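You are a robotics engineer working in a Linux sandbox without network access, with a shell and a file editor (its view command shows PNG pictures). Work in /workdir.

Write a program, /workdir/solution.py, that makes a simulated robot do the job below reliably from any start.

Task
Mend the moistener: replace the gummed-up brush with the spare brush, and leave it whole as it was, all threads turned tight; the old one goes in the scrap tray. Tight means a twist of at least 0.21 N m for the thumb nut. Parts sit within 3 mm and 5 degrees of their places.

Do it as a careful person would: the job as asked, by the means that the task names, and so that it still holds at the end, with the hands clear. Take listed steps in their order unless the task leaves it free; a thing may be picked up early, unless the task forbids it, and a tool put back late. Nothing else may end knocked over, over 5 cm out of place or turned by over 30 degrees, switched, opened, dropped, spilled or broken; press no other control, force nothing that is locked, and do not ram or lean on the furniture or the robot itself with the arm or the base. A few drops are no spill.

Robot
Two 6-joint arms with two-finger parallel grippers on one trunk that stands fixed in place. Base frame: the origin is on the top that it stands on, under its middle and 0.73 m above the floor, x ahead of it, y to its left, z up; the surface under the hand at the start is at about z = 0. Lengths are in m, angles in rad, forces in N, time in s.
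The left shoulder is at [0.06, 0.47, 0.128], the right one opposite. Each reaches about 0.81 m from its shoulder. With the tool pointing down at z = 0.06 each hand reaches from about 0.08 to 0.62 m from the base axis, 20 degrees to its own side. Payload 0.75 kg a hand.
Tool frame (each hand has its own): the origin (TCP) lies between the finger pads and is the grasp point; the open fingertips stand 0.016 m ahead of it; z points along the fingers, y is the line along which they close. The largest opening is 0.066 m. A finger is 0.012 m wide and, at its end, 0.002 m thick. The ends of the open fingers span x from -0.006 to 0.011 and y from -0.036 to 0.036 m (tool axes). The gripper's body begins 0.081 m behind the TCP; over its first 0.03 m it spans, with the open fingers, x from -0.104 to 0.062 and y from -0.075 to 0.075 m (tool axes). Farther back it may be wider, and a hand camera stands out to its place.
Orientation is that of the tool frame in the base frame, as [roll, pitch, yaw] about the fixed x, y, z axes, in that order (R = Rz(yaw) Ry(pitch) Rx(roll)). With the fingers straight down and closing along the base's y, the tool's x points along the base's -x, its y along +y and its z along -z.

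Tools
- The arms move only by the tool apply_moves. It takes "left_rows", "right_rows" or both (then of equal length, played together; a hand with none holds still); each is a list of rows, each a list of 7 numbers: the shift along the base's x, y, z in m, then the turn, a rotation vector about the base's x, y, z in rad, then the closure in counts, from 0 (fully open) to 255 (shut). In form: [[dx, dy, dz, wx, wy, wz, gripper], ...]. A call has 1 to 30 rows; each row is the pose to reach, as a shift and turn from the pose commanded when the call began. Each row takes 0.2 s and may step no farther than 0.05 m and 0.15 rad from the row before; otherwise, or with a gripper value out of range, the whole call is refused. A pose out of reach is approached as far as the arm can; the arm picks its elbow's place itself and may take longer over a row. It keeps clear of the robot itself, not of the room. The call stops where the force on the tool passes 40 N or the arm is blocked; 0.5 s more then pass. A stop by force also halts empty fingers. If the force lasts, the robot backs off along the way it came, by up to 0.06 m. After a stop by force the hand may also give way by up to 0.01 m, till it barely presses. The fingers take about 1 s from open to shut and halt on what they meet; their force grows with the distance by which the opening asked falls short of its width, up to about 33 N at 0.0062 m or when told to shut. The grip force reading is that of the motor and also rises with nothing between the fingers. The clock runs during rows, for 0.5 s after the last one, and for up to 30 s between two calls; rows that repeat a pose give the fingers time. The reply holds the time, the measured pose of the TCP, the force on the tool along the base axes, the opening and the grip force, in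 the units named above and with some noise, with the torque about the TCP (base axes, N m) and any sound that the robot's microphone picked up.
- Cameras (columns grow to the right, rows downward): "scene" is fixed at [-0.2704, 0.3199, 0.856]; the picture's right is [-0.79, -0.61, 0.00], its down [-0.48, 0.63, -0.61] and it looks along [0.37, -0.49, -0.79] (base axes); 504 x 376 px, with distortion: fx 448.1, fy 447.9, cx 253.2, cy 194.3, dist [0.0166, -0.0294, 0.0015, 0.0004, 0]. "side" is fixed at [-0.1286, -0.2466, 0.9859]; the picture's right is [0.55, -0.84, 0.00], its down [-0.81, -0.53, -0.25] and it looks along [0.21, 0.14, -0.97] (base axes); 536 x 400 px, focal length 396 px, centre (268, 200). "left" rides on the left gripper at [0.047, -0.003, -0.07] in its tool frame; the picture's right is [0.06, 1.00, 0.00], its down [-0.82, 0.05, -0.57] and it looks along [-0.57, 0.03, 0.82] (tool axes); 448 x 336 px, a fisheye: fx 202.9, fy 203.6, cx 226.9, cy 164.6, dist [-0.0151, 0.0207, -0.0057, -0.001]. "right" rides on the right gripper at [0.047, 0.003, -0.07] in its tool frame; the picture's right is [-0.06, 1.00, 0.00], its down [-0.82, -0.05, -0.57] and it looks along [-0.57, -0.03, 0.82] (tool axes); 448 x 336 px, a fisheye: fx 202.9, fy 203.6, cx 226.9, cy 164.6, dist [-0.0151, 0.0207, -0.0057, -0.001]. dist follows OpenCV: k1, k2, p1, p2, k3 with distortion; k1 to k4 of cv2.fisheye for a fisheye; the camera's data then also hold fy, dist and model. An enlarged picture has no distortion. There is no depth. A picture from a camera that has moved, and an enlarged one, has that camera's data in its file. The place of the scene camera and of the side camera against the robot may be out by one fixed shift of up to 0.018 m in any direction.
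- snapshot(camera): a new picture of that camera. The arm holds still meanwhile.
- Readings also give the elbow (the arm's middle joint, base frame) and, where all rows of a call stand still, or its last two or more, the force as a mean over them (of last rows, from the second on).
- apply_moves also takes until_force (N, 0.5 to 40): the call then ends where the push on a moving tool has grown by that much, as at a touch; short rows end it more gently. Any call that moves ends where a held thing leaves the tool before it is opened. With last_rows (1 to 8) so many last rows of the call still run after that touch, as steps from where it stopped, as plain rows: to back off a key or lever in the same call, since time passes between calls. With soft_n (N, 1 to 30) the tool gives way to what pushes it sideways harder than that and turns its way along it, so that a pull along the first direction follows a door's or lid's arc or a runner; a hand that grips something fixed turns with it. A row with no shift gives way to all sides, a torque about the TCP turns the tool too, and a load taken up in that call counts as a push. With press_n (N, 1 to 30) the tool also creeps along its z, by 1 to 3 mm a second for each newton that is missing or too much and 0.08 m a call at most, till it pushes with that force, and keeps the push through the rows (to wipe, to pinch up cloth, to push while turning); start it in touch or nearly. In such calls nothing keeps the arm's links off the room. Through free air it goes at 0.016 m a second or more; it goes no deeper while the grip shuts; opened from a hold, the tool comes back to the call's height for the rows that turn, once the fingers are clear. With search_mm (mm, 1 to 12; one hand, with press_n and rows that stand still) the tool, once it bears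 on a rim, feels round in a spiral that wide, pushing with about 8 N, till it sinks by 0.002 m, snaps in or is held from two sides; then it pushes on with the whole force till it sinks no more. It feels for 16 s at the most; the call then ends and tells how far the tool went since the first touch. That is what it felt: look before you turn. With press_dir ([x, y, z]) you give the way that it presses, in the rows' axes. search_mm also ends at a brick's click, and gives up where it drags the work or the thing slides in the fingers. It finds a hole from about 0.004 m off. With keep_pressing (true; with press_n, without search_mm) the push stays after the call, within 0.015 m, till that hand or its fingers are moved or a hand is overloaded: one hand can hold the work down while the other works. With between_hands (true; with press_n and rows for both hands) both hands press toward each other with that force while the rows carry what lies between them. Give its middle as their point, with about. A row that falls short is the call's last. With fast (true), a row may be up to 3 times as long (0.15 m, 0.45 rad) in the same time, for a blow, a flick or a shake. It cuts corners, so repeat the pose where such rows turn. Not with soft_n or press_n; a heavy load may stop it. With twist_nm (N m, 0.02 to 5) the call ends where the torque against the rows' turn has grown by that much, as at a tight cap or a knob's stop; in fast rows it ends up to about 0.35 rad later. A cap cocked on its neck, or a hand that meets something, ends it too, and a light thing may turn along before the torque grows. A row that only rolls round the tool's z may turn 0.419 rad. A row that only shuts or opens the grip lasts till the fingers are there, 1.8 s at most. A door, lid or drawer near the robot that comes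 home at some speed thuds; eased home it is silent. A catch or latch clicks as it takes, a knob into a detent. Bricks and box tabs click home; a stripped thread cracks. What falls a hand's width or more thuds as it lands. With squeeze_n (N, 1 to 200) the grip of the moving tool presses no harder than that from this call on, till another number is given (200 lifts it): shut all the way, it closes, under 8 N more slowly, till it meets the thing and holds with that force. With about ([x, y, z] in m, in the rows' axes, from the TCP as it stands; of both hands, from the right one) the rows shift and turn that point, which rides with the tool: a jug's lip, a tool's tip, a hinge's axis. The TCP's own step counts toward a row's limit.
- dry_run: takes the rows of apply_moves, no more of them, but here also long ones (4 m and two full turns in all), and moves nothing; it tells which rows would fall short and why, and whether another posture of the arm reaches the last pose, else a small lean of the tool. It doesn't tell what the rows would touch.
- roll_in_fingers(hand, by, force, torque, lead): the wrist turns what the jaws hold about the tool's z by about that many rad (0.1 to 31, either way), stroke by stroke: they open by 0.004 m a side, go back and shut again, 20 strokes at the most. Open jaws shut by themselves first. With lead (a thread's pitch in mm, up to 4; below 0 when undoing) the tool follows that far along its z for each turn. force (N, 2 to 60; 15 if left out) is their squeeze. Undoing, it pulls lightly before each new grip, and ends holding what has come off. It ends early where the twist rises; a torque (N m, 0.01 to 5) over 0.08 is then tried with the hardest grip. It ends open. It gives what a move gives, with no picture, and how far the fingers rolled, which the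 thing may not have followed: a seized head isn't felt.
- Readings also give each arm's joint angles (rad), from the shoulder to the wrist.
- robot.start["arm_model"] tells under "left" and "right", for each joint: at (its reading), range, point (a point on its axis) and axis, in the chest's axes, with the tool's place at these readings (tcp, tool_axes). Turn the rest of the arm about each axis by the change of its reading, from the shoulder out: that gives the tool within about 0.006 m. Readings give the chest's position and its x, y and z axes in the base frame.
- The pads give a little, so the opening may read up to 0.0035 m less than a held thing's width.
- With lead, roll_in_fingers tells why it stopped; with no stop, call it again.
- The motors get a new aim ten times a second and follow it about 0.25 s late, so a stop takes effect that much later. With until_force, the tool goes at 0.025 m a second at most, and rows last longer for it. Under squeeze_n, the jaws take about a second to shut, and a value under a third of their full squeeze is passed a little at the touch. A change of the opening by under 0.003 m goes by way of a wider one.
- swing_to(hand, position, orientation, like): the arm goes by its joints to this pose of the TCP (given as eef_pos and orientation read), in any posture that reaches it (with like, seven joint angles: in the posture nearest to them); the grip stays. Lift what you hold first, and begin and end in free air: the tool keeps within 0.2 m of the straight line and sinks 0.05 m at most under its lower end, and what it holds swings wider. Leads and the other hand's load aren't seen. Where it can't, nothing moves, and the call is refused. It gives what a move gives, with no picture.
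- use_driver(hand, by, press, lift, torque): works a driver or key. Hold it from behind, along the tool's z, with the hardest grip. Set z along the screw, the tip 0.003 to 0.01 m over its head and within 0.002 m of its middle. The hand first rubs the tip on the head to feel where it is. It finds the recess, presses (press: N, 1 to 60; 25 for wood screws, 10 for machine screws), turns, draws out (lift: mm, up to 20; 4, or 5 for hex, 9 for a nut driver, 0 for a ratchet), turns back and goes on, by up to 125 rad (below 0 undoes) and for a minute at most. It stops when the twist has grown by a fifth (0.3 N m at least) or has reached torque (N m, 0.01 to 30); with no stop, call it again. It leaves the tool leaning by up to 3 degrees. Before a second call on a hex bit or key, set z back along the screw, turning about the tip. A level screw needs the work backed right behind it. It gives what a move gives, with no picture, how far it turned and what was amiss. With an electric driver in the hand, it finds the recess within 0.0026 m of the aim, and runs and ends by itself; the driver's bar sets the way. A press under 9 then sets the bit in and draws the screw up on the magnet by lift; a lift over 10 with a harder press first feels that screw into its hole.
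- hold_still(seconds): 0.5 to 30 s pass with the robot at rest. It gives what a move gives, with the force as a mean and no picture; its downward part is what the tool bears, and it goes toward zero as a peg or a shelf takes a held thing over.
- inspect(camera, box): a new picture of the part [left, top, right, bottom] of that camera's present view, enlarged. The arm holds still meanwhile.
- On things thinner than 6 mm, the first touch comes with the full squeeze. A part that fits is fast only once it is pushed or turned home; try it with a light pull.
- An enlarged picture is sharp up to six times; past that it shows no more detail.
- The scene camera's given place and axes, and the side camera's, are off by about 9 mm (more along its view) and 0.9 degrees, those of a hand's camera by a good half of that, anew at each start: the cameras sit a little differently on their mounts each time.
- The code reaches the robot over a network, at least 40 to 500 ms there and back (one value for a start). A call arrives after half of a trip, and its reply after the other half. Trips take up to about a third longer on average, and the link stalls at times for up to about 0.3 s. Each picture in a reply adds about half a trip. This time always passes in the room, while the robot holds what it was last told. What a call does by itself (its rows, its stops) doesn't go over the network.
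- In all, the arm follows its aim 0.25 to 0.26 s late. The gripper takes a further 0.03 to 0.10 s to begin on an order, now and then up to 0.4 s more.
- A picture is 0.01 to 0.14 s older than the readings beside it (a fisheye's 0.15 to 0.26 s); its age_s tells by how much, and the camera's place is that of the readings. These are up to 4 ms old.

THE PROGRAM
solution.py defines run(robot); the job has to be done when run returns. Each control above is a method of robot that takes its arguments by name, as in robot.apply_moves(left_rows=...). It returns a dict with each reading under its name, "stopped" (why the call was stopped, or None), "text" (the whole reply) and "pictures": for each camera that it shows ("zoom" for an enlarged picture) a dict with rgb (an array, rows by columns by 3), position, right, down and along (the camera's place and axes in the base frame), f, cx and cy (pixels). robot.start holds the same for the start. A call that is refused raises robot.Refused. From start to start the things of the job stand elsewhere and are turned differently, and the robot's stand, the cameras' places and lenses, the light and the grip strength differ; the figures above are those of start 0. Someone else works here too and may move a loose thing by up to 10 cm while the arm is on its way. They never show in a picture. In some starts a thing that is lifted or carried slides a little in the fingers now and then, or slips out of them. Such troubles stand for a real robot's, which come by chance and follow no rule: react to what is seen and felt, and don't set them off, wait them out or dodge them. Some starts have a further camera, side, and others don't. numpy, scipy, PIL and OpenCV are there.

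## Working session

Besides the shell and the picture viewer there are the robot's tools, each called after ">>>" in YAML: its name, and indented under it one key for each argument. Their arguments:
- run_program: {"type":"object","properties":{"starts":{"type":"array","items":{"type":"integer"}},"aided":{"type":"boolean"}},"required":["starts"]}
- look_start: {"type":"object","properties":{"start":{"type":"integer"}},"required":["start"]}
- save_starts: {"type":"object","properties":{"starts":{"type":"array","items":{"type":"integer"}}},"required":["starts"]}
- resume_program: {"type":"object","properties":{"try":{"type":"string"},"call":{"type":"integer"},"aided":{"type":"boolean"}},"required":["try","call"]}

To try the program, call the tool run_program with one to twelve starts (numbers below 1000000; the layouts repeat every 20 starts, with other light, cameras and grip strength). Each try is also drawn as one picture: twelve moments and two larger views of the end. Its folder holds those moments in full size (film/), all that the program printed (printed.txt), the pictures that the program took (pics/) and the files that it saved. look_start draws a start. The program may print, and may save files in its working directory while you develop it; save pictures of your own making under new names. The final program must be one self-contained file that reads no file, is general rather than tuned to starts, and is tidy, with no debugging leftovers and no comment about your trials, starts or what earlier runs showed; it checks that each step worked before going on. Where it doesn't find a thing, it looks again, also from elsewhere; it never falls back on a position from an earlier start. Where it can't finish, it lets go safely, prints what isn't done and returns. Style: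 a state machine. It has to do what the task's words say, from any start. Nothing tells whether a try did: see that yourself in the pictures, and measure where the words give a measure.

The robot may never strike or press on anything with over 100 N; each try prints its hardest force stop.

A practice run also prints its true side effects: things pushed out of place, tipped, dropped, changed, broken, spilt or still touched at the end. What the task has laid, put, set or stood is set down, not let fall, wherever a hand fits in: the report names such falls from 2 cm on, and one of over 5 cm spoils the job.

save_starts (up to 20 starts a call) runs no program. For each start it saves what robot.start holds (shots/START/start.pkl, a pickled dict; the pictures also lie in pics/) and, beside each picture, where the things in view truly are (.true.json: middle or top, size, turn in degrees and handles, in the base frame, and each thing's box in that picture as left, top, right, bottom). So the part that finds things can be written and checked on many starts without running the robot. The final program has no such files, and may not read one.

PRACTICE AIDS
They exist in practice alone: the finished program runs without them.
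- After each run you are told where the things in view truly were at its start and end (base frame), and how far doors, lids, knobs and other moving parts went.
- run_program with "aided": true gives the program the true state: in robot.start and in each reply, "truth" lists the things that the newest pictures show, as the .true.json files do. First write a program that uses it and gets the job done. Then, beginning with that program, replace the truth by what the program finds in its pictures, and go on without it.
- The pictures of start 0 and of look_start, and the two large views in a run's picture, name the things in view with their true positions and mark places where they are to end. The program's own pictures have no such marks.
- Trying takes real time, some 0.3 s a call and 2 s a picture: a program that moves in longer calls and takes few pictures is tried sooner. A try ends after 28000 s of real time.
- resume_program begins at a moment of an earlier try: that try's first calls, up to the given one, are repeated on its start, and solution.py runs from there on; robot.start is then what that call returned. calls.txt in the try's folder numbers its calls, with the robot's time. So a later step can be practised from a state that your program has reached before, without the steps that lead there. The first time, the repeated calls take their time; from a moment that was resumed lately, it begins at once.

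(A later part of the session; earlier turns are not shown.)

```bash
cd /workdir && sed -n 620,1060p solution.py
```

```text
    along = unit(seen.mean(0))
    across = unit(np.cross(along, [0.0, 1.0, 0.0]))
    axes = np.array([across, np.cross(along, across)])
    flat = seen @ axes.T / (seen @ along)[:, None]
    low, size = flat.min(0), np.ptp(flat, axis=0)
    share = (np.stack(np.meshgrid(np.arange(count), np.arange(count)), -1).reshape(-1, 2) + 0.5) / count
    rays = unit(along + (low + share * size) @ axes)
    depth, material = cast([(solids, pose)], rays)
    hit = np.isfinite(depth)
    patch = size.prod() * (seen.mean(0) @ along / count) ** 2
    return apply(inv(pose), rays[hit] * depth[hit, None]), material[hit], patch


def anneal(evidence, solids, pose, pivot, scene, looseness):
    """Shake a rough pose, ever more gently, toward the one that suits the colours and edges best."""
    random = np.random.default_rng(0)
    for scale in (1.0, 0.7, 0.5, 0.35, 0.25):
        centre = apply(pose, pivot)
        distance, skin = np.linalg.norm(centre), skin_of(solids, pose, 24)
        shifts = scale * (0.003 * random.normal(size=(161, 3)) + 0.04 * random.normal(size=(161, 1)) * centre)
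        turns = scale * looseness * random.normal(size=(161, 3))
        shifts[80] = turns[80] = 0.0
        poses = np.array([frame(shift) @ nudged(pose, np.r_[0, 0, 0, turn], pivot)
                          for shift, turn in zip(shifts, turns)])
        score = evidence.score(skin, poses)
        score /= max(score.max(), 0.1 * len(skin[0]) * skin[2] * (evidence.view.focal[0] / distance) ** 2, 1.0)
        gap = max(1.5, scale * 0.005 * evidence.view.focal[0] / distance)
        outline = Outline(evidence.view, solids, pose, scene, spacing=max(5.0, 2 * gap))
        if len(outline.points) >= 8:
            score += 2 * outline.fitness(poses, gap)
        pose = poses[score.argmax()]
    return pose


def hunt(view, solids, mark, turns, levels, looseness, scene, allowed):
    """Poses in the base frame, each with its merit and the best first, at which a view seems to show a body.

    The body has a patch of the material mark, about one of the turns, and its lowest point near one of the levels."""
    evidence, origin, to_camera = Evidence(view, scene), view.pose[:3, 3], inv(view.pose)
    marked = corners([solid for solid in solids if solid.material == MATERIAL[mark]])
    pivot, sides, looseness = marked.mean(0), np.sort(np.ptp(marked, axis=0)), np.array([looseness, looseness, 0.12])
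    found = []
    for middle, area in sorted(evidence.patches(mark), key=lambda patch: -patch[1]):
        ray = view.pose[:3, :3] @ view.rays(middle)
        reach = lambda height: origin + ray * (height - origin[2]) / min(ray[2], -0.05)
        place = reach(np.median(levels) + pivot[2])
        share = area * (np.linalg.norm(place - origin) / view.focal[0]) ** 2 / (sides[1] * sides[2])
        if not allowed(place) or not 0.08 < share < 4.0 or len(found) >= 12:
            continue
        rough = []
        for turn in turns:
            skin = skin_of(solids, to_camera @ frame(place - turn @ pivot, turn))
            shown = skin[0][skin[1] == MATERIAL[mark]]
            if len(shown) >= 3:
                spot, low = turn @ shown.mean(0), (corners(solids) @ turn[2]).min()
                poses = np.array([to_camera @ frame(reach(level - low + spot[2]) - spot, turn) for level in levels])
                score = evidence.score(skin, poses)
                rough.append((score.max(), poses[score.argmax()]))
        starts = []
        for _, pose in sorted(rough, key=lambda item: -item[0]):
            if len(starts) < 2 + len(levels) and all(np.linalg.norm(difference(pose, other)[3:]) > 0.4
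                                                     for other in starts):
                starts.append(pose)
        for pose in starts:
            pose = anneal(evidence, solids, pose, pivot, scene, looseness)
            pose, agreement = refine([view], solids, pose, scene, [0.01] * 3 + list(looseness), (5, 4, 3, 2),
                                     pivot=pivot)
            colouring = evidence.colouring(skin_of(solids, pose), pose)
            found.append((view.pose @ pose, agreement * min(1.0, colouring / 0.55)))
    return sorted(found, key=lambda item: -item[1])


# ---------------------------------------------------------------- the things and the bench

def cloud(solids, spacing=0.008):
    """Points along the edges of solids."""
    lines = [np.linspace(a, b, 2 + int(np.linalg.norm(b - a) / spacing))
             for solid in solids for a, b in solid.corners[solid.edges]]
    return np.unique(np.vstack(lines).round(5), axis=0)


FINGERS = np.vstack([cloud(finger_pair(0.001, FINGER_SHAPE, 'black'), 0.005) * [share, 1, 1]
                     for share in (1.0, 0.6, 0.2)])
PALM = cloud([prism(oblong(0.083, 0.075), -0.111, -0.081, 'black', at=(-0.021, 0)),
              prism(oblong(0.014, 0.02), -0.1, -0.064, 'black', at=(0.048, 0)),
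              prism(disc(0.04, 8), -0.24, -0.111, 'black')], 0.02)
ON_FACE, ON_EDGE = rot([0, np.pi / 2, 0]), rot([np.pi / 2, 0, 0])
ASKEW = [rot(angle * np.array(axis)) for angle in (0.45, -0.45, 1.15, -1.15) for axis in ((1, 0, 0), (0, 1, 0))]
POLE_RADIUS = 0.045

Hold = namedtuple('Hold', 'pose width cost')                 # the hand's pose in the thing's axes


def hand_cloud(width):
    return np.vstack([FINGERS + np.sign(FINGERS) * [0, (width - 0.001) / 2, 0], PALM])


def hand_pose(point, heading, lean=0.0):
    """The hand with its fingertips at a point, facing heading and leaning so that the tips lead."""
    return frame(point, pointing_down(heading) @ rot([0, -lean, 0])) @ frame(-PAD)


def pinches(point, heading, leans, depth, width, cost=0.0):
    """Holds across a width, with the fingertips depth beyond a point."""
    return [Hold(backed(hand_pose(point, heading, lean), -depth), width, cost) for lean in np.radians(leans)]


def circle(count, whole=2 * np.pi):
    return [yawed(whole * k / count) for k in range(count)]


NUT_HOLDS = (pinches((0, 0, 0.0187), 0, (0, 20, -20, -35, -45), 0.004, 0.0272)
             + pinches((0, 0, 0.0187), 0, (-90, -130, -135, -180), 0.0, 0.0272)
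             + [Hold(frame([0, 0, 0.0124], ON_EDGE) @ hand_pose((0, 0, -0.003), 0.0), 0.0247, 1.0)])
PLATE_HOLDS = [hold for heading in (0, np.pi)
               for hold in pinches((0, TAB_Y, 0.02), heading, (0, 17, -17, 30), 0.005, 0.0116)]
BRUSH_HOLDS = (pinches((0, 0, 0.045), np.pi / 2, (0, 7, 14, 21, -14, -45, 45, 90, -90), 0.006, 0.0122)
               + pinches((0, 0, 0.044), 0, (0, -45, -50), 0.002, 0.061, 0.6)
               + pinches((0, 0, 0.044), 0, (90, -90), 0.004, 0.061, 0.3))


class Thing:
    """A rigid thing. place is its pose in the axes of its host (an arm or another thing), or in the base frame if it
    has no host; it is None while the thing is lost. twins are the turns that leave it looking the same, rests the ways
    it can lie, levels the heights over its seat at which a hand that brings it looks again, trim is finer detail
    that helps when it is looked at by itself, and aspect the heading from which its pose shows best."""

    def __init__(self, name, solids, mark=None, holds=(), twins=1, rests=(), seat=None, levels=(), trim=(), aspect=0.0):
        self.name, self.solids, self.trim, self.mark = name, solids, list(trim), mark
        self.holds, self.seat, self.levels, self.aspect = holds, seat, levels, aspect
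        self.twins = [frame(rotation=turn) for turn in circle(twins)]
        self.rests = [np.eye(3), *rests]
        self.cloud = cloud(solids)
        self.middle = (self.cloud.min(0) + self.cloud.max(0)) / 2
        self.host = self.place = self.last_seen = None

    @property
    def pose(self):
        if self.host is None:
            return self.place
        return None if self.host.pose is None else self.host.pose @ self.place

    def put(self, pose, host=None):
        self.host, self.place = host, pose if host is None else inv(host.pose) @ pose

    @property
    def root(self):
        """The thing that this one sits in, or else itself."""
        return self.host if isinstance(self.host, Thing) else self

    def lose(self):
        self.last_seen = apply(self.pose, self.middle)
        self.put(None)

    def lowest(self, pose):
        return apply(pose, self.cloud)[:, 2].min()

    def turns(self, tips):
        """All headings after each of some tips, less those that look alike."""
        twins, turns = np.array(self.twins)[:, :3, :3], np.zeros((0, 3, 3))
        for turn in (yaw @ tip for tip in tips for yaw in circle(24)):
            if not (np.abs(turns[:, None] - turn @ twins).max((2, 3)) < 0.01).any():
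                turns = np.concatenate([turns, [turn]])
        return turns

    def resting(self, turn, point):
        """The pose with a turn that has the thing's middle over a point and its lowest part at that point's height."""
        middle = turn @ self.middle
        return frame(np.asarray(point) - [middle[0], middle[1], self.lowest(frame(rotation=turn))], turn)


class Bench:
    """All that is known of the bench: the things of the job, where it is bare, and how high other things may stand."""
    ORIGIN, CELL, SHAPE, TALLEST = np.array([-0.15, -0.75]), 0.01, (90, 150), 0.27

    def __init__(self):
        brush_kind = dict(holds=BRUSH_HOLDS, twins=2, rests=[ON_FACE, ON_EDGE], levels=(0.08, 0.034), aspect=np.pi / 2)
        self.tub = Thing('moistener', TUB, 'yellow')
        self.plate = Thing('keeper plate', PLATE, 'yellow', PLATE_HOLDS, seat=frame([0, 0, PLATE_Z]),
                           levels=(0.056, 0.028))
        self.nut = Thing('thumb nut', NUT, 'red', NUT_HOLDS, 24, [ON_FACE.T, ON_FACE @ ON_FACE],
                         frame([0, STUD_Y, NUT_Z + THREAD]), (0.06, 0.038))
        self.old = Thing('gummed-up brush', GUMMED_BRUSH, 'gum', **brush_kind)
        self.spare = Thing('spare brush', CLEAN_BRUSH, 'cream', trim=TUFTS, **brush_kind)
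        self.brushes = [Thing('brush', CLEAN_BRUSH) for _ in range(3)]
        self.stand, self.tray = Thing('brush stand', STAND, 'cream', twins=2), Thing('scrap tray', TRAY, 'red', twins=2)
        self.parts = [self.nut, self.spare, self.old, self.plate]
        self.things = [self.tub, self.tray, self.stand] + self.parts + self.brushes
        places = [self.plate.seat, frame([0, STUD_Y, NUT_Z])] + [frame([k * PITCH_X, 0, POCKET_Z]) for k in (-1, 0, 1)]
        for thing, place in zip([self.plate, self.nut] + self.brushes, places):
            thing.host, thing.place = self.tub, place
        self.spare.host, self.spare.place = self.stand, frame([0, 0, STAND_Z])
        self.cells = np.moveaxis(np.indices(self.SHAPE), 0, -1) * self.CELL + self.ORIGIN
        self.bare, self.height, self.nearness = np.zeros(self.SHAPE, bool), np.zeros(self.SHAPE), np.zeros(self.SHAPE)

    def known(self, but=()):
        return [thing for thing in self.things if thing.pose is not None and thing not in but]

    def group(self, thing):
        """A thing and all that sits in it."""
        return [thing] + [other for other in self.things if other.host is thing]

    def scene(self, camera, but=()):
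        return [(thing.solids, inv(camera) @ thing.pose) for thing in self.known(but)]

    def at(self, table, points):
        index = np.clip(((points[..., :2] - self.ORIGIN) / self.CELL).round().astype(int), 0, np.array(self.SHAPE) - 1)
        return table[index[..., 0], index[..., 1]]

    def chart(self, sights):
        """Map the bench from views, each listed with the fingers that it shows; unknown things count as steep."""
        bare, covered = np.zeros(self.SHAPE, bool), np.zeros(self.SHAPE, bool)
        for view, fingers in sights:
            evidence, tints = Evidence(view, fingers + self.scene(view.pose)), view.tints()
            slope = np.hypot(*np.gradient(cv2.GaussianBlur(tints[..., 0], (0, 0), 1.0)))
            plain = (np.abs(tints - [-0.12, -0.01, 0.0]) < [0.45, 0.07, 0.04]).all(-1) & (slope < 0.03)
            seen = apply(inv(view.pose), np.dstack([self.cells, np.zeros(self.SHAPE)]))
            pixels = view.project(seen)
            under = lambda mask: view.sample(ndimage.minimum_filter(mask, 3).astype(np.float32), pixels) > 0.5
            valid = (view.shows(pixels) & (seen[..., 2] > 0.01) & under(evidence.open & ~evidence.known)
                     & (view.pose[2, 3] > 0.55 * np.linalg.norm(seen, axis=-1)))
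            bare |= ndimage.binary_opening(valid & under(plain), np.ones((3, 3)))
            covered |= valid & ~under(plain)
        labels = ndimage.label(bare)[0]
        bare &= np.bincount(labels.ravel())[labels] > 150
        depth = lambda mask: self.CELL * ndimage.distance_transform_edt(mask)
        covered = ndimage.binary_closing(covered) & ~bare
        cores = ndimage.binary_opening(covered, np.ones((4, 4)))
        bulky = depth(depth(~cores) < 0.07) > 0.07           # with its gaps filled
        self.bare = bare & ~bulky
        self.height = np.minimum(2 * depth(covered | bulky), self.TALLEST)
        self.nearness = depth(depth(~bulky) < 0.04)

    def intrusion(self, hands, points):
        """How far some points of a hand, at the worst of its poses, reach into the margin round bulky things."""
        points = apply_all(np.array(hands), points)
        return (self.at(self.nearness, points) * (points[..., 2] < self.TALLEST + 0.02)).max()

    def relief(self, but=()):
        """The height of whatever stands on each cell of the bench."""
        relief = self.height.copy()
        for thing in self.known(but):
            for solid in thing.solids:
                points, mask = apply(thing.pose, solid.corners), np.zeros(self.SHAPE, np.uint8)
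                outline = ((points[:, :2] - self.ORIGIN) / self.CELL)[:, ::-1].round().astype(np.int32)
                relief = np.maximum(relief, cv2.fillConvexPoly(mask, cv2.convexHull(outline), 1) * points[:, 2].max())
        return relief

    def gap(self, points, things):
        """About the least distance from some points to some things."""
        least = 0.05
        for thing in things:
            local = apply(inv(thing.pose), points)
            local = local[((local > thing.cloud.min(0) - least) & (local < thing.cloud.max(0) + least)).all(1)]
            for solid in thing.solids if len(local) else ():
                least = min(least, (local @ solid.planes[:, :3].T - solid.planes[:, 3]).max(1).min())
        return least

    def overlap(self, thing, pose):
        """How far a thing at a pose would reach into the bench or a fixed brush, beyond what a poor sight explains."""
        brushes = [brush for brush in self.brushes if brush.pose is not None]
        inner = apply(pose, np.vstack([thing.cloud, (thing.cloud + thing.middle) / 2]))
        return max(-0.012 - thing.lowest(pose), 5 * (-0.003 - self.gap(inner, brushes)), 0.0)

    def clearance(self, points, but, floor=0.0):
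        """About the least distance from some points to the bench, the pole and all but one of the things."""
        unknown = np.maximum(self.at(self.height, points) - 0.03, 0.0)
        return min((points[:, 2] - floor - unknown).min(), np.linalg.norm(points[:, :2], axis=1).min() - POLE_RADIUS,
                   self.gap(points, self.known([but])))

    def spots(self, thing, turn, count=12):
        """Poses with a turn at which a thing could lie on the bare bench, each with its cost: many of them close to
        the thing and the moistener, and some farther off."""
        room = self.CELL * ndimage.distance_transform_edt(self.bare & (self.relief([thing]) == 0))
        centres = self.cells[(self.cells[..., 0] > 0.1) & (np.linalg.norm(self.cells, axis=-1) > 0.17) & (room > 0.03)]
        outline = apply(thing.resting(turn, (0, 0, 0)), thing.cloud)[::5, :2]
        least = self.at(room, centres[:, None] + outline).min(1, initial=1.0)
        distance = np.linalg.norm(centres - apply(thing.pose, thing.middle)[:2], axis=1)
        costs = (np.abs(distance - 0.06) + np.linalg.norm(centres - self.tub.pose[:2, 3], axis=1)
                 + 8 * np.maximum(0.04 - least, 0))
        costs[least < 0.015] = np.inf
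        found = []
        while len(found) < count and np.isfinite(costs).any():
            best = costs.argmin()
            found.append((thing.resting(turn, (*centres[best], 0)), costs[best]))
            costs[np.linalg.norm(centres - centres[best], axis=1) < 0.06 + 0.008 * len(found)] = np.inf
        return found

    def in_the_way(self, thing):
        """Whether a loose part is not upright, or lies on or against the moistener or the tray."""
        return thing.host is None and (tilt(thing.pose) > 0.2 or thing.lowest(thing.pose) > 0.025
                                       or self.gap(apply(thing.pose, thing.cloud), [self.tub, self.tray]) < 0.005)

    def sort_in(self, thing):
        """Note where a part that was seen by itself belongs: in the tray, on its seat, or nowhere."""
        if thing is self.old and self.tray.pose is not None:
            inside = apply(inv(self.tray.pose) @ thing.pose, thing.middle)
            if (np.abs(inside) < corners(TRAY).max(0) + [0, 0, 0.012]).all():
                return thing.put(thing.pose, self.tray)
        for twin in thing.twins if thing.seat is not None else ():
            miss = difference(thing.pose @ twin, self.tub.pose @ thing.seat)
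            shift = miss[:3] + np.cross(miss[3:], thing.middle)
            play = (THREAD, 0.25) if thing is self.nut else (0.0, 0.08)
            if (np.linalg.norm(shift[:2]) < 0.0045 and -0.006 - play[0] < shift[2] < 0.006
                    and np.linalg.norm(miss[3:]) < play[1]):
                thing.host, thing.place = self.tub, raised(thing.seat, np.clip(shift[2], -play[0], 0.0))
                return


# ---------------------------------------------------------------- one arm

class Setback(Exception):
    """A step did not work and may be tried again."""


class Dropped(Exception):
    """What a hand held has left it."""


class Arm:
    """An arm that is steered by where its hand truly is: the readings plus errors learnt from its camera."""
    SAG = np.array([0.0, -0.014, -0.011, 0.0, -0.001, 0.0])        # command minus reading, friction aside
    PLAY = np.array([0.002, 0.019, 0.006, 0.002, 0.002, 0.002])    # how far a moving joint trails its command
    STICK = np.array([0.005, 0.030, 0.016, 0.007, 0.010, 0.008])   # the most that a resting joint does

    def __init__(self, robot, name):
        start = robot.start
        self.robot, self.name, self.side = robot, name, 1 if name == 'left' else -1
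        self.chain = Chain(start['arm_model'][name], frame(start['chest position'], np.array(start['chest axes']).T))
        self.joints = self.chain.at.copy()
        self.offset, self.shift = np.zeros(6), np.zeros(3)
        self.trail = np.zeros(6)
        self.command = self.joints + self.SAG
        self.closure = 0
        self.load_width = 0.0
        self.read(start)
        self.mount = self.given_mount = inv(self.chain.forward(self.joints)) @ View(start['pictures'][name]).pose
        self.mount_merit = 0.0

    def read(self, reply):
        name = self.name
        turn = Rotation.from_euler('xyz', reply[name + '_orientation']).as_matrix()
        guess = np.array(reply[name + '_joint angles'])[Chain.JOINTS]
        joints, found = self.chain.inverse(frame(reply[name + '_eef_pos'], turn), guess)
        self.joints = joints if found and np.abs(joints - guess).max() < 0.02 else guess
        self.width = reply[name + '_gripper_width']
        self.force = np.array(reply.get(name + '_mean force', reply[name + '_force']))
        self.twist = -turn[:, 2] @ reply[name + '_moment']

    @property
    def pose(self):
        return frame(self.shift) @ self.chain.forward(self.joints + self.offset)

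    @property
    def camera(self):
        return self.pose @ self.mount

    def correct(self, camera):
        """Learn the offsets of the joints and the shift of the whole arm from the camera's true pose."""
        pose = camera @ inv(self.mount)
        doubt, noise = np.diag([0.03] * 6 + [0.005] * 3) ** 2, np.diag([0.0003] * 3 + [0.003] * 3) ** 2
        for _ in range(3):
            J = np.c_[self.chain.forward(self.joints + self.offset, True)[1], np.eye(6, 3)]
            change = doubt @ J.T @ np.linalg.solve(J @ doubt @ J.T + noise, difference(pose, self.pose))
            self.offset, self.shift = self.offset + change[:6], self.shift + change[6:]

    def solve(self, pose, near=None):
        """Readings at which the hand truly has the pose, and whether it can be reached."""
        near = self.joints if near is None else near
        joints, found = self.chain.inverse(frame(-self.shift) @ pose, near + self.offset)
        return joints - self.offset, found

    def posture(self, pose):
        """Readings at which the hand has the pose, with the wrist rolled either way; None if there are none."""
        for roll in (self.joints[5], 0.0, -2.0, 2.0):
            joints, found = self.solve(pose, np.r_[self.joints[:5], roll])
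            if found:
                return joints
        return None

    def play(self, rows, push=False, sliding=None, **options):
        """Send rows and keep track of the commanded pose. With push, a joint that lags presses on something."""
        moves = {self.name + '_rows': [[*map(float, row), self.closure] for row in rows]}
        reply = self.robot.apply_moves(**moves, **options)
        joints, command, origin = self.joints, self.command, self.chain.forward(self.command)
        for row in rows:
            command = self.chain.inverse(moved(origin, np.asarray(row)), command)[0]
        self.read(reply)
        self.trail = self.trail + (command - self.command) - (self.joints - joints)
        self.command = command
        if sliding is not None:
            self.trail = np.where((self.joints - joints) * np.sign(sliding) > 0.0015, sliding, self.trail)
        if reply['stopped']:
            self.trail = np.zeros(6)
            self.command = self.joints + self.SAG
        elif not push:
            self.trail = np.clip(self.trail, -self.PLAY, self.PLAY)
            self.command = self.joints + self.SAG + np.clip(command - self.joints - self.SAG, -self.STICK, self.STICK)
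        if self.load_width and (self.width < 0.7 * self.load_width or 'left the tool' in (reply['stopped'] or '')):
            width, self.load_width = self.load_width, 0.0
            self.grip(width + 0.007)
            raise Dropped()
        return reply

    def follow(self, poses, **options):
        """Play one row for each pose, leading each joint by what its friction will take."""
        origin = self.chain.forward(self.command)
        rows, joints, trail = [], self.joints, self.trail
        for pose in poses:
            goal = self.solve(pose, joints)[0]
            trail = np.clip(trail + (goal - joints) * self.PLAY / 0.002, -self.PLAY, self.PLAY)
            joints = goal
            rows.append(difference(self.chain.forward(self.command + goal - self.joints + trail - self.trail), origin))
        return self.play(self.within_limits(rows), sliding=trail, **options)

    def roll(self, angle, rise=0.0, **options):
        """Turn the wrist about the tool's own axis, counterclockwise seen from above, after a shift upward."""
        axis = -self.chain.forward(self.command)[:3, 2]
        count = int(np.ceil(abs(angle) / 0.4))
        rows = [np.r_[0, 0, rise, axis * angle * k / count] for k in range(0 if rise else 1, count + 1)]
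        return self.play(rows + rows[-1:], **options)

    @staticmethod
    def within_limits(rows):
        limited, last = [], np.zeros(6)
        for row in rows:
            step = row - last
            parts = int(np.ceil(max(np.linalg.norm(step[:3]) / 0.045, np.linalg.norm(step[3:]) / 0.14, 1e-9)))
            limited += [last + step * (k + 1) / parts for k in range(parts)]
            last = row
        return limited

    def line(self, goal, stride=0.025, **options):
        """Go straight to a pose, by stride metres a row."""
        start = self.pose
        step = difference(goal, start)
        count = int(np.ceil(max(np.linalg.norm(step[:3]) / stride, np.linalg.norm(step[3:]) / 0.11, 1e-9)))
        return self.trace([moved(start, step * (k + 1) / count) for k in range(count)], **options)

    def route(self, goal, bow, stride=0.03):
        """Poses on the way to a goal, bowed aside by a share of its length, the wrist turning as its joints allow."""
```

```bash
cd /workdir && sed -n 1060,1450p solution.py
```

```text
        """Poses on the way to a goal, bowed aside by a share of its length, the wrist turning as its joints allow."""
        start, joints = self.pose, self.posture(goal)
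        if joints is None:
            raise Setback(f'a place is out of reach of the {self.name} hand')
        shift, turn = goal[:3, 3] - start[:3, 3], joints - self.joints
        length, aside = np.linalg.norm(shift) * np.hypot(1, np.pi * bow), bow * np.cross([0, 0, 1], shift)
        count = int(np.ceil(max(length / stride, np.abs(turn).sum() / 0.2, np.abs(turn).max() / 0.11, 1e-9)))
        return [frame(start[:3, 3] + share * shift + np.sin(np.pi * share) * aside,
                      self.chain.forward(self.joints + self.offset + share * turn)[:3, :3])
                for share in np.arange(count + 1) / count]

    def trace(self, poses, **options):
        for first in range(0, len(poses), 14):
            reply = self.follow(poses[first:first + 14], **options)
            if reply['stopped']:
                break
        return reply

    def miss(self, goal, point=PAD):
        """How far a point of the hand is from its goal, sideways and in height, and how far the hand is turned."""
        error = apply(goal, point) - apply(self.pose, point)
        return np.linalg.norm(error[:2]), abs(error[2]), np.linalg.norm(difference(goal, self.pose)[3:])

    def settle(self, goal, within=(0.0006, 0.0015, 0.01), point=PAD, tries=8):
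        for _ in range(tries):
            if (np.array(self.miss(goal, point)) < within).all():
                return True
            if self.line(goal, 0.012)['stopped']:
                break
        return bool((np.array(self.miss(goal, point)) < within).all())

    def feel(self, goal, way=(0, 0, -1), step=0.004, force=10.0):
        """Go on to a goal along a way, step by step, until it is held up or skids; returns the distance left."""
        way = np.asarray(way, float)
        ahead = lambda: apply(goal, PAD) - apply(self.pose, PAD)
        left = aim = ahead() @ way
        push = 0.0
        while left > 0.001 and left - aim < 0.011:
            pace = step if push < force + 1 else 0.4 * step
            aim = max(min(aim, left) - pace, 0.0) if aim > 0 else aim - min(left, pace)
            stopped = self.follow([frame(-aim * way) @ goal], push=True)['stopped']
            before, left, push = left, ahead() @ way, -self.force @ way
            skids = push > force / 2 and np.linalg.norm(ahead() - left * way) > 0.008
            if stopped or skids or push > force + 6 or (push > force and before - left < 0.3 * pace):
                self.follow([self.pose], push=True)
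                break
        return left

    def grip(self, width, **options):
        self.closure = int(np.clip(round(255 * (1 - width / OPENING)), 0, 255))
        self.play([np.zeros(6)], push=True, **options)
        return self.width

    def snapshot(self):
        return View(self.robot.snapshot(camera=self.name)['pictures'][self.name], self.camera)

    def zoom(self, whole, points, widest=0.8):
        """An enlarged part of the whole picture, round points given in the camera's axes."""
        points = np.asarray(points)
        flat = np.clip(points[:, :2] / np.maximum(points[:, 2:], 1e-3), -widest, widest)
        low, high = flat.min(0), flat.max(0)
        half = np.maximum(0.58 * (high - low), 0.1)
        ends = np.c_[[(low + high) / 2 - half, (low + high) / 2 + half], [1, 1]]
        box = np.clip(whole.project(ends), 0, [whole.width - 1, whole.height - 1]).round().astype(int)
        picture = self.robot.inspect(camera=self.name, box=box.ravel().tolist())['pictures']['zoom']
        return View(picture, self.camera, whole)

    def fingers(self):
        return finger_pair(self.width, FINGER_MASK, 'hidden'), inv(self.mount)

    def calibrate(self):
        """Find where the camera sits on its mount, from the open fingertips; returns how clearly they show, 0 to 1."""
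        given, whole = inv(self.given_mount), self.snapshot()
        views = [whole, self.zoom(whole, apply(given, [[x, y, TIP] for x in (-0.02, 0.02) for y in (-0.055, 0.055)]))]
        fits = [refine([whole], FINGERTIPS, pose, [], [0.008] * 3 + [0.004] * 3, (8, 5, 3), given)
                for depth in np.linspace(-0.036, 0.036, 13)
                for pose in seek(whole, FINGERTIPS, frame([0, 0, depth]) @ given, 0.02, [0.0], 1, PAD)]
        best = max(fits, key=lambda fit: fit[1] + Outline(whole, FINGERTIPS, fit[0]).backlit(fit[0]))[0]
        pose, agreement = refine(views, FINGERTIPS, best, [], [0.008] * 3 + [0.003] * 3, (4, 3, 2), given)
        merit = (agreement + Outline(whole, FINGERTIPS, pose).backlit(pose)) / 2
        if merit > self.mount_merit:
            self.mount, self.mount_merit = inv(pose), merit
        return merit


# ---------------------------------------------------------------- looking and moving

class Worker:
    """Both arms and the cameras, with the skills of looking, reaching, taking and laying down."""
    LOOKOUTS = [(0.22, 0.08), (0.22, 0.25), (0.24, 0.42)]      # for the left hand; mirrored for the right one

    def __init__(self, robot):
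        self.robot, self.bench = robot, Bench()
        self.arms = [Arm(robot, 'left'), Arm(robot, 'right')]
        self.resting = []
        self.uses = Counter()                                  # of each hold, in all and at each spot
        self.stranded, self.daring = None, 0                   # a thing for which no hold is found, and how often

    def held(self):
        return next((thing for thing in self.bench.parts if thing.host in self.arms), None)

    def doubt(self, thing):
        """Have a thing sought anew, unless it sits in the moistener."""
        if thing.root is not self.bench.tub:
            thing.root.lose()

    def measure(self, arm, things, guess, doubt, span=0.012, stray=None, detail=0.0):
        """The motion that takes some things from where they are thought to be to where the arm's camera sees them, or
        None. They are sought within span across the view, or as far as stray along and about the axes of guess, a frame
        that rides with them; doubt is given in these axes too, and detail is a radius round its origin to enlarge."""
        solids = [solid for thing in things
                  for solid in placed(thing.solids + thing.trim * (len(things) == 1), inv(guess) @ thing.pose)]
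        prior, whole = inv(arm.camera) @ guess, arm.snapshot()
        scene = [arm.fingers()] + self.bench.scene(arm.camera, things)
        if stray is None:
            starts = [(start, (8, 6, 4, 3)) for start in [prior] + seek(whole, solids, prior, span, (-0.06, 0, 0.06))]
        else:
            starts = [(start, (5, 3)) for start in scatter(whole, solids, prior, scene, stray)]
        starts.append((prior, (5, 3)))
        merit = lambda fit: fit[1] - 0.025 * np.linalg.norm(difference(inv(prior) @ fit[0], np.eye(4)) / doubt)
        rough = [refine([whole], solids, start, scene, doubt, reaches) for start, reaches in starts]
        parts = [corners(solids)] + ([detail * np.vstack([np.eye(3), -np.eye(3)])] if detail else [])
        views = [whole] + [arm.zoom(whole, apply(max(rough, key=merit)[0], points)) for points in parts]
        fits = [refine(views, solids, fit[0], scene, doubt, (4, 3, 2), start[0]) for fit, start in zip(rough, starts)]
        pose, agreement = max(fits, key=merit)
        return arm.camera @ pose @ inv(guess) if agreement > GOOD_FIT else None

    def sight_moistener(self, arm, point, doubt=0.01, span=0.012, detail=0.0):
        """Set the arm's idea of where its hand is by the moistener, which is fixed; returns whether it was seen."""
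        tub = self.bench.tub
        doubts = [doubt] * 3 + [0.01 + 2 * doubt] * 3
        change = self.measure(arm, self.bench.group(tub), frame(point, tub.pose[:3, :3]), doubts, span, detail=detail)
        if change is not None:
            arm.correct(inv(change) @ arm.camera)
        return change is not None

    def sight(self, arm, thing, span=0.012):
        """Look at a thing that no hand holds, together with what it sits in. If it is not there, it is lost."""
        root, middle = thing.root, apply(thing.pose, thing.middle)
        if root is self.bench.tub:
            if not self.sight_moistener(arm, middle, span=span):
                raise Setback('the moistener does not look as it should')
            return
        leeway = 0.02 if tilt(root.pose) < 0.1 else 0.05
        doubt = [max(0.01, 0.4 * span)] * 3 + [leeway, leeway, 0.1]
        change = self.measure(arm, self.bench.group(root), frame(middle), doubt, span)
        if change is None:
            root.lose()
            raise Setback(f'the {root.name} is not where it was')
        root.put(change @ root.pose)

    def sight_held(self, thing):
        """See how a thing sits in the fingers now."""
        arm = thing.host
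        change = self.measure(arm, [thing], backed(arm.pose @ frame(PAD), 0.006),
                              [0.004, 0.001, 0.005, 0.012, 0.05, 0.015], stray=[0.01, 0, 0.011, 0, 0.12, 0])
        if change is not None:
            thing.put(change @ thing.pose, arm)

    def strain(self, arm, hand):
        """How ill a pose suits an arm: near a joint's end, the pole or a bulky thing, or far over on the other side."""
        joints = arm.posture(hand)
        if joints is None:
            return np.inf
        room = np.minimum(joints - arm.chain.range[:, 0], arm.chain.range[:, 1] - joints)
        pole = np.linalg.norm(apply(hand, PALM)[:, :2], axis=1).min()
        return (np.maximum([0.1, 0.1, 0.65, 1.4, 0.15, 0.5] - room, 0) @ [5, 5, 4, 2, 3, 2]
                + 3 * max(0.6 - joints[4], 0) + max(1.0 - joints[2], 0) + 0.02 * abs(joints[5])
                + 30 * max(0.075 - pole, 0) + 2 * max(-arm.side * hand[1, 3] - 0.1, 0)
                + 3 * self.bench.intrusion([hand], PALM))

    def bulk(self, arm):
        """Points of a hand and its load, in the tool's axes."""
        load = [apply(thing.place, thing.cloud) for thing in self.bench.parts if thing.host is arm]
        return np.vstack([hand_cloud(arm.width)] + load)

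    def heights(self, arm, hands):
        """How high the hand must be at each of some poses for it and its load to pass over everything."""
        load = [thing for thing in self.bench.parts if thing.host is arm]
        relief = ndimage.maximum_filter(self.bench.relief(load), 5)
        points, hands = apply_all(np.array(hands), self.bulk(arm)), np.array(hands)
        return hands[:, 2, 3] + (self.bench.at(relief, points) - points[..., 2]).max(0) + (0.018 if load else 0.035)

    def fly(self, arm, goal):
        """Go to a pose, round bulky things and no higher than it takes to pass over everything on the way."""
        routes = [(arm.route(goal, bow), bow) for bow in (0.0, 0.2, -0.2, 0.4, -0.4)]
        routes = [(route, bow) for route, bow in routes if not bow or self.strain(arm, route[len(route) // 2]) < 1.0]
        route = min(routes, key=lambda way: self.bench.intrusion(way[0], self.bulk(arm)) + 0.06 * abs(way[1]))[0]
        heights = ndimage.maximum_filter1d(self.heights(arm, route), 5)
        route = [raised(hand, max(height - hand[2, 3], 0)) for hand, height in zip(route, heights)]
        stopped = route[0][2, 3] > arm.pose[2, 3] + 0.008 and arm.line(route[0], 0.015)['stopped']
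        stopped = stopped or arm.trace(route[1:])['stopped']
        if stopped or (arm.miss(goal)[1] > 0.008 and arm.line(goal, 0.015)['stopped']):
            raise Setback(f'the {arm.name} hand met something on its way')
        if np.linalg.norm(arm.miss(goal)[:2]) > 0.03:
            raise Setback(f'the {arm.name} hand fell short of its goal')

    def rest(self, arm):
        if arm not in self.resting:
            self.fly(arm, hand_pose([0.24, arm.side * 0.36, 0.22], -arm.side * 0.6))
            self.resting.append(arm)

    def cross(self, arm, goal):
        """Send one hand to a pose, with the other one out of its way."""
        self.resting = [other for other in self.resting if other is not arm]
        for other in self.arms:
            if other is not arm:
                self.rest(other)
        self.fly(arm, goal)

    def usable_arms(self):
        return [self.held().host] if self.held() else self.arms

    def hover(self, point, height, heading=0.0, arms=None):
        """Bring a hand about a height over a point, facing along or against heading if that suits; returns its
        arm, or None if no hand gets there."""
        options = []
        for arm in arms or self.usable_arms():
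            toward = np.array([0.22, arm.side * 0.15]) - point[:2]
            choices = [(turn, shift) for turn in np.arange(8) * np.pi / 4 for shift in (0.0, 0.05, 0.1)]
            hands = [hand_pose([*(point[:2] + shift * unit(toward)), point[2] + height], heading + turn)
                     for turn, shift in choices]
            for (turn, shift), hand, least in zip(choices, hands, self.heights(arm, hands)):
                rise = max(least - hand[2, 3], 0)
                hand = raised(hand, rise)
                options.append((0.4 * abs(np.sin(turn)) + 8 * shift + 5 * rise + self.strain(arm, hand), arm, hand))
        cost, arm, hand = min(options, key=lambda option: option[0])
        if cost == np.inf:
            return None
        self.cross(arm, hand)
        if not self.held():
            arm.grip(OPENING)
        return arm

    def lookouts(self, arm):
        """Sights of the arm's half of the bench."""
        for x, y in self.LOOKOUTS:
            self.cross(arm, hand_pose([x, arm.side * y, 0.2], -arm.side * np.pi / 2))
            yield arm.snapshot(), [arm.fingers()]

    def fixed_sights(self):
        for camera in ('scene', 'side'):
            if camera in self.robot.start['pictures']:
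                yield View(self.robot.snapshot(camera=camera)['pictures'][camera]), []

    def sights_for(self, thing):
        """Sights in which to seek a thing: from over where it last was, by the fixed cameras, then from all round."""
        for heading in (0.0, np.pi / 2) if thing.last_seen is not None else ():
            arm = self.hover(np.r_[thing.last_seen[:2], 0.0], 0.19, heading)
            if arm:
                yield arm.snapshot(), [arm.fingers()]
        for arm in () if self.held() else self.arms:
            self.rest(arm)
        yield from self.fixed_sights()
        for arm in self.usable_arms():
            yield from self.lookouts(arm)

    def candidates(self, thing, solids, sight, allowed, looseness=0.03):
        """Poses at which a sight seems to show a thing, each with its merit and its looseness, the best first."""
        view, fingers = sight
        scene = fingers + self.bench.scene(view.pose)
        ways = [(thing.rests[:1], (0.0,), looseness)]
        if thing in self.bench.parts:
            ways = [(thing.rests, (0.0, 0.04), looseness), (ASKEW, (0.0, 0.02, 0.04), 0.16)]
        found = [(pose, merit - 0.6 * loose, loose) for tips, levels, loose in ways
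                 for pose, merit in hunt(view, solids, thing.mark, thing.turns(tips), levels, loose, scene, allowed)]
        return sorted(found, key=lambda item: -item[1])

    def opening(self, thing, pose, hold):
        """The opening that leaves the fingers most room on their way to a hold on a thing at a pose, or None."""
        lowest, options = thing.lowest(pose), []
        for spare in (0.007, 0.01, 0.014, 0.018):
            width = min(hold.width + spare, OPENING)
            points = np.vstack([apply(backed(pose @ hold.pose, back), hand_cloud(width)) for back in (0.0, 0.02, 0.05)])
            room = self.bench.clearance(points, thing, lowest if lowest < 0.012 else 0.0)
            options.append((min(room, spare / 2) + 0.1 * spare, room, width))
        _, room, width = max(options)
        return width if room > 0.0005 - 0.001 * self.daring else None

    def hidden(self, thing, hand):
        """Whether other things may hide a loose thing from the camera of a hand on its way to a pose."""
        eye = apply(backed(hand, 0.075), self.arms[0].mount[:3, 3])
        line = np.linspace(eye, apply(thing.pose, thing.middle), 16)[:-3]
        return thing.host is None and self.bench.gap(line, self.bench.known([thing])) < 0.012

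    def upright_first(self, hold, places):
        """Those of some places, each a pose and a cost, at which a hold keeps the hand steep; its lean costs extra."""
        leans = [np.pi - tilt(pose @ hold.pose) for pose, _ in places]
        steep = [(pose, cost + 0.5 * (lean + lean ** 2)) for (pose, cost), lean in zip(places, leans)
                 if lean < 1.0 + 0.1 * self.daring]
        return sorted(steep, key=lambda place: place[1])

    def easiest(self, arm, thing, hold, places, bound=np.inf):
        """Of some places, the one at which an arm has a hold most easily, and the cost; None if it passes bound."""
        best = None
        for pose, cost in self.upright_first(hold, places):
            if cost < bound and self.opening(thing, pose, hold):
                hand = pose @ hold.pose
                cost += self.strain(arm, hand)
                cost += self.strain(arm, raised(hand, 0.08)) if cost < bound else 0.0
                if cost < bound:
                    best, bound = pose, cost
        return best, bound

    def choose(self, thing, places):
        """The arm, the hold and the place with which a thing is moved most easily."""
        if thing.host in self.arms:
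            arm = thing.host
            hold = Hold(inv(thing.place), arm.width, 0.0)
            place = self.easiest(arm, thing, hold, places)[0]
            if place is None:
                self.let_down(thing)
                raise Setback(f'the {thing.name} cannot be laid down as it is held')
            return arm, hold, place
        poses, best, bound = [thing.pose @ twin for twin in thing.twins], None, np.inf
        spot = tuple(np.round(apply(thing.pose, thing.middle)[:2] / 0.03))
        for index, hold in enumerate(thing.holds):
            starts = [(pose, 1.5 * self.hidden(thing, pose @ hold.pose)) for pose in poses]
            ends = self.upright_first(hold, places)
            for arm in self.arms if ends else ():
                key = thing.name, arm.name, index
                cost = hold.cost + 0.4 * max(self.uses[key] - 1, 0) + self.uses[key, spot] ** 2
                start, start_cost = self.easiest(arm, thing, hold, starts, bound - cost - ends[0][1])
                if start is not None:
                    place, place_cost = self.easiest(arm, thing, hold, places, bound - cost - start_cost)
                    if place is not None:
                        best, bound = (arm, hold, key, start, place), cost + start_cost + place_cost
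        if best is None:
            self.stranded, self.daring = thing, self.daring + 1
            self.doubt(thing)
            raise Setback(f'no hand can move the {thing.name} from where it lies')
        arm, hold, key, start, place = best
        thing.put(start, thing.host)
        self.uses.update([key, (key, spot)])
        return arm, hold, place

    def righting(self, thing, pose, bound=8.0):
        """How hard it would be to take a thing at a pose in such a way that it can be stood upright."""
        starts = [(pose @ twin, 0.0) for twin in thing.twins]
        for arm, hold in product(self.arms, thing.holds):
            if self.upright_first(hold, [(np.eye(4), 0.0)]):
                bound = self.easiest(arm, thing, hold, starts, bound)[1]
        return bound

    def take(self, arm, thing, hold):
        """Grasp a thing, unless it is held already, and lift it clear."""
        if thing.host is arm:
            return
        hand = lambda back: backed(thing.pose @ hold.pose, back)
        width = self.opening(thing, thing.pose, hold)
        if tilt(hand(0.0)) < np.pi - 0.6:                      # a leaning hand lies farther from where it is read
            self.cross(arm, hand(0.12))
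            arm.grip(OPENING)
            self.sight(arm, thing, 0.05)
        self.cross(arm, hand(0.075))
        arm.grip(width)
        self.sight(arm, thing, 0.025)
        arm.line(hand(0.04), 0.012)
        self.sight(arm, thing)
        arm.settle(hand(0.036), (0.001, 0.004, 0.015), tries=4)
        if arm.feel(hand(0.0), hand(0.0)[:3, 2]) > 0.003 or abs(arm.grip(0.0, squeeze_n=200) - hold.width) > 0.004:
            arm.grip(width)
            arm.line(hand(0.05), 0.012)
            self.doubt(thing)
            raise Setback(f'the fingers missed the {thing.name}')
        pad = frame(PAD)
        miss = inv(arm.pose @ pad) @ hand(0.0) @ pad
        slide = frame(miss[:3, 3] * [1, 0, 1], rot(rotvec(miss) * [0, 1, 0]))
        thing.host, thing.place = arm, pad @ slide @ inv(hold.pose @ pad)
        arm.load_width = hold.width
        if not self.lift(thing):
            self.let_go(thing)
            thing.lose()
            raise Setback(f'the {thing.name} does not come free')

    def lift(self, thing):
        """Draw a held thing straight up until it is clear of everything; returns whether it came."""
        arm = thing.host
        start = arm.pose
        if arm.feel(raised(start, 0.012), (0, 0, 1), 0.006, 14.0) > 0.006:
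            return False
        height = max(self.heights(arm, [start])[0] - start[2, 3], 0.025)
        for level in sorted({0.025, height}):
            arm.line(raised(start, level), 0.008)
        self.sight_held(thing)
        return True

    def let_go(self, thing):
        arm, pose = thing.host, thing.pose
        width = self.opening(thing, pose, Hold(inv(thing.place), arm.width, 0.0)) or min(arm.width + 0.007, OPENING)
        thing.put(pose)
```

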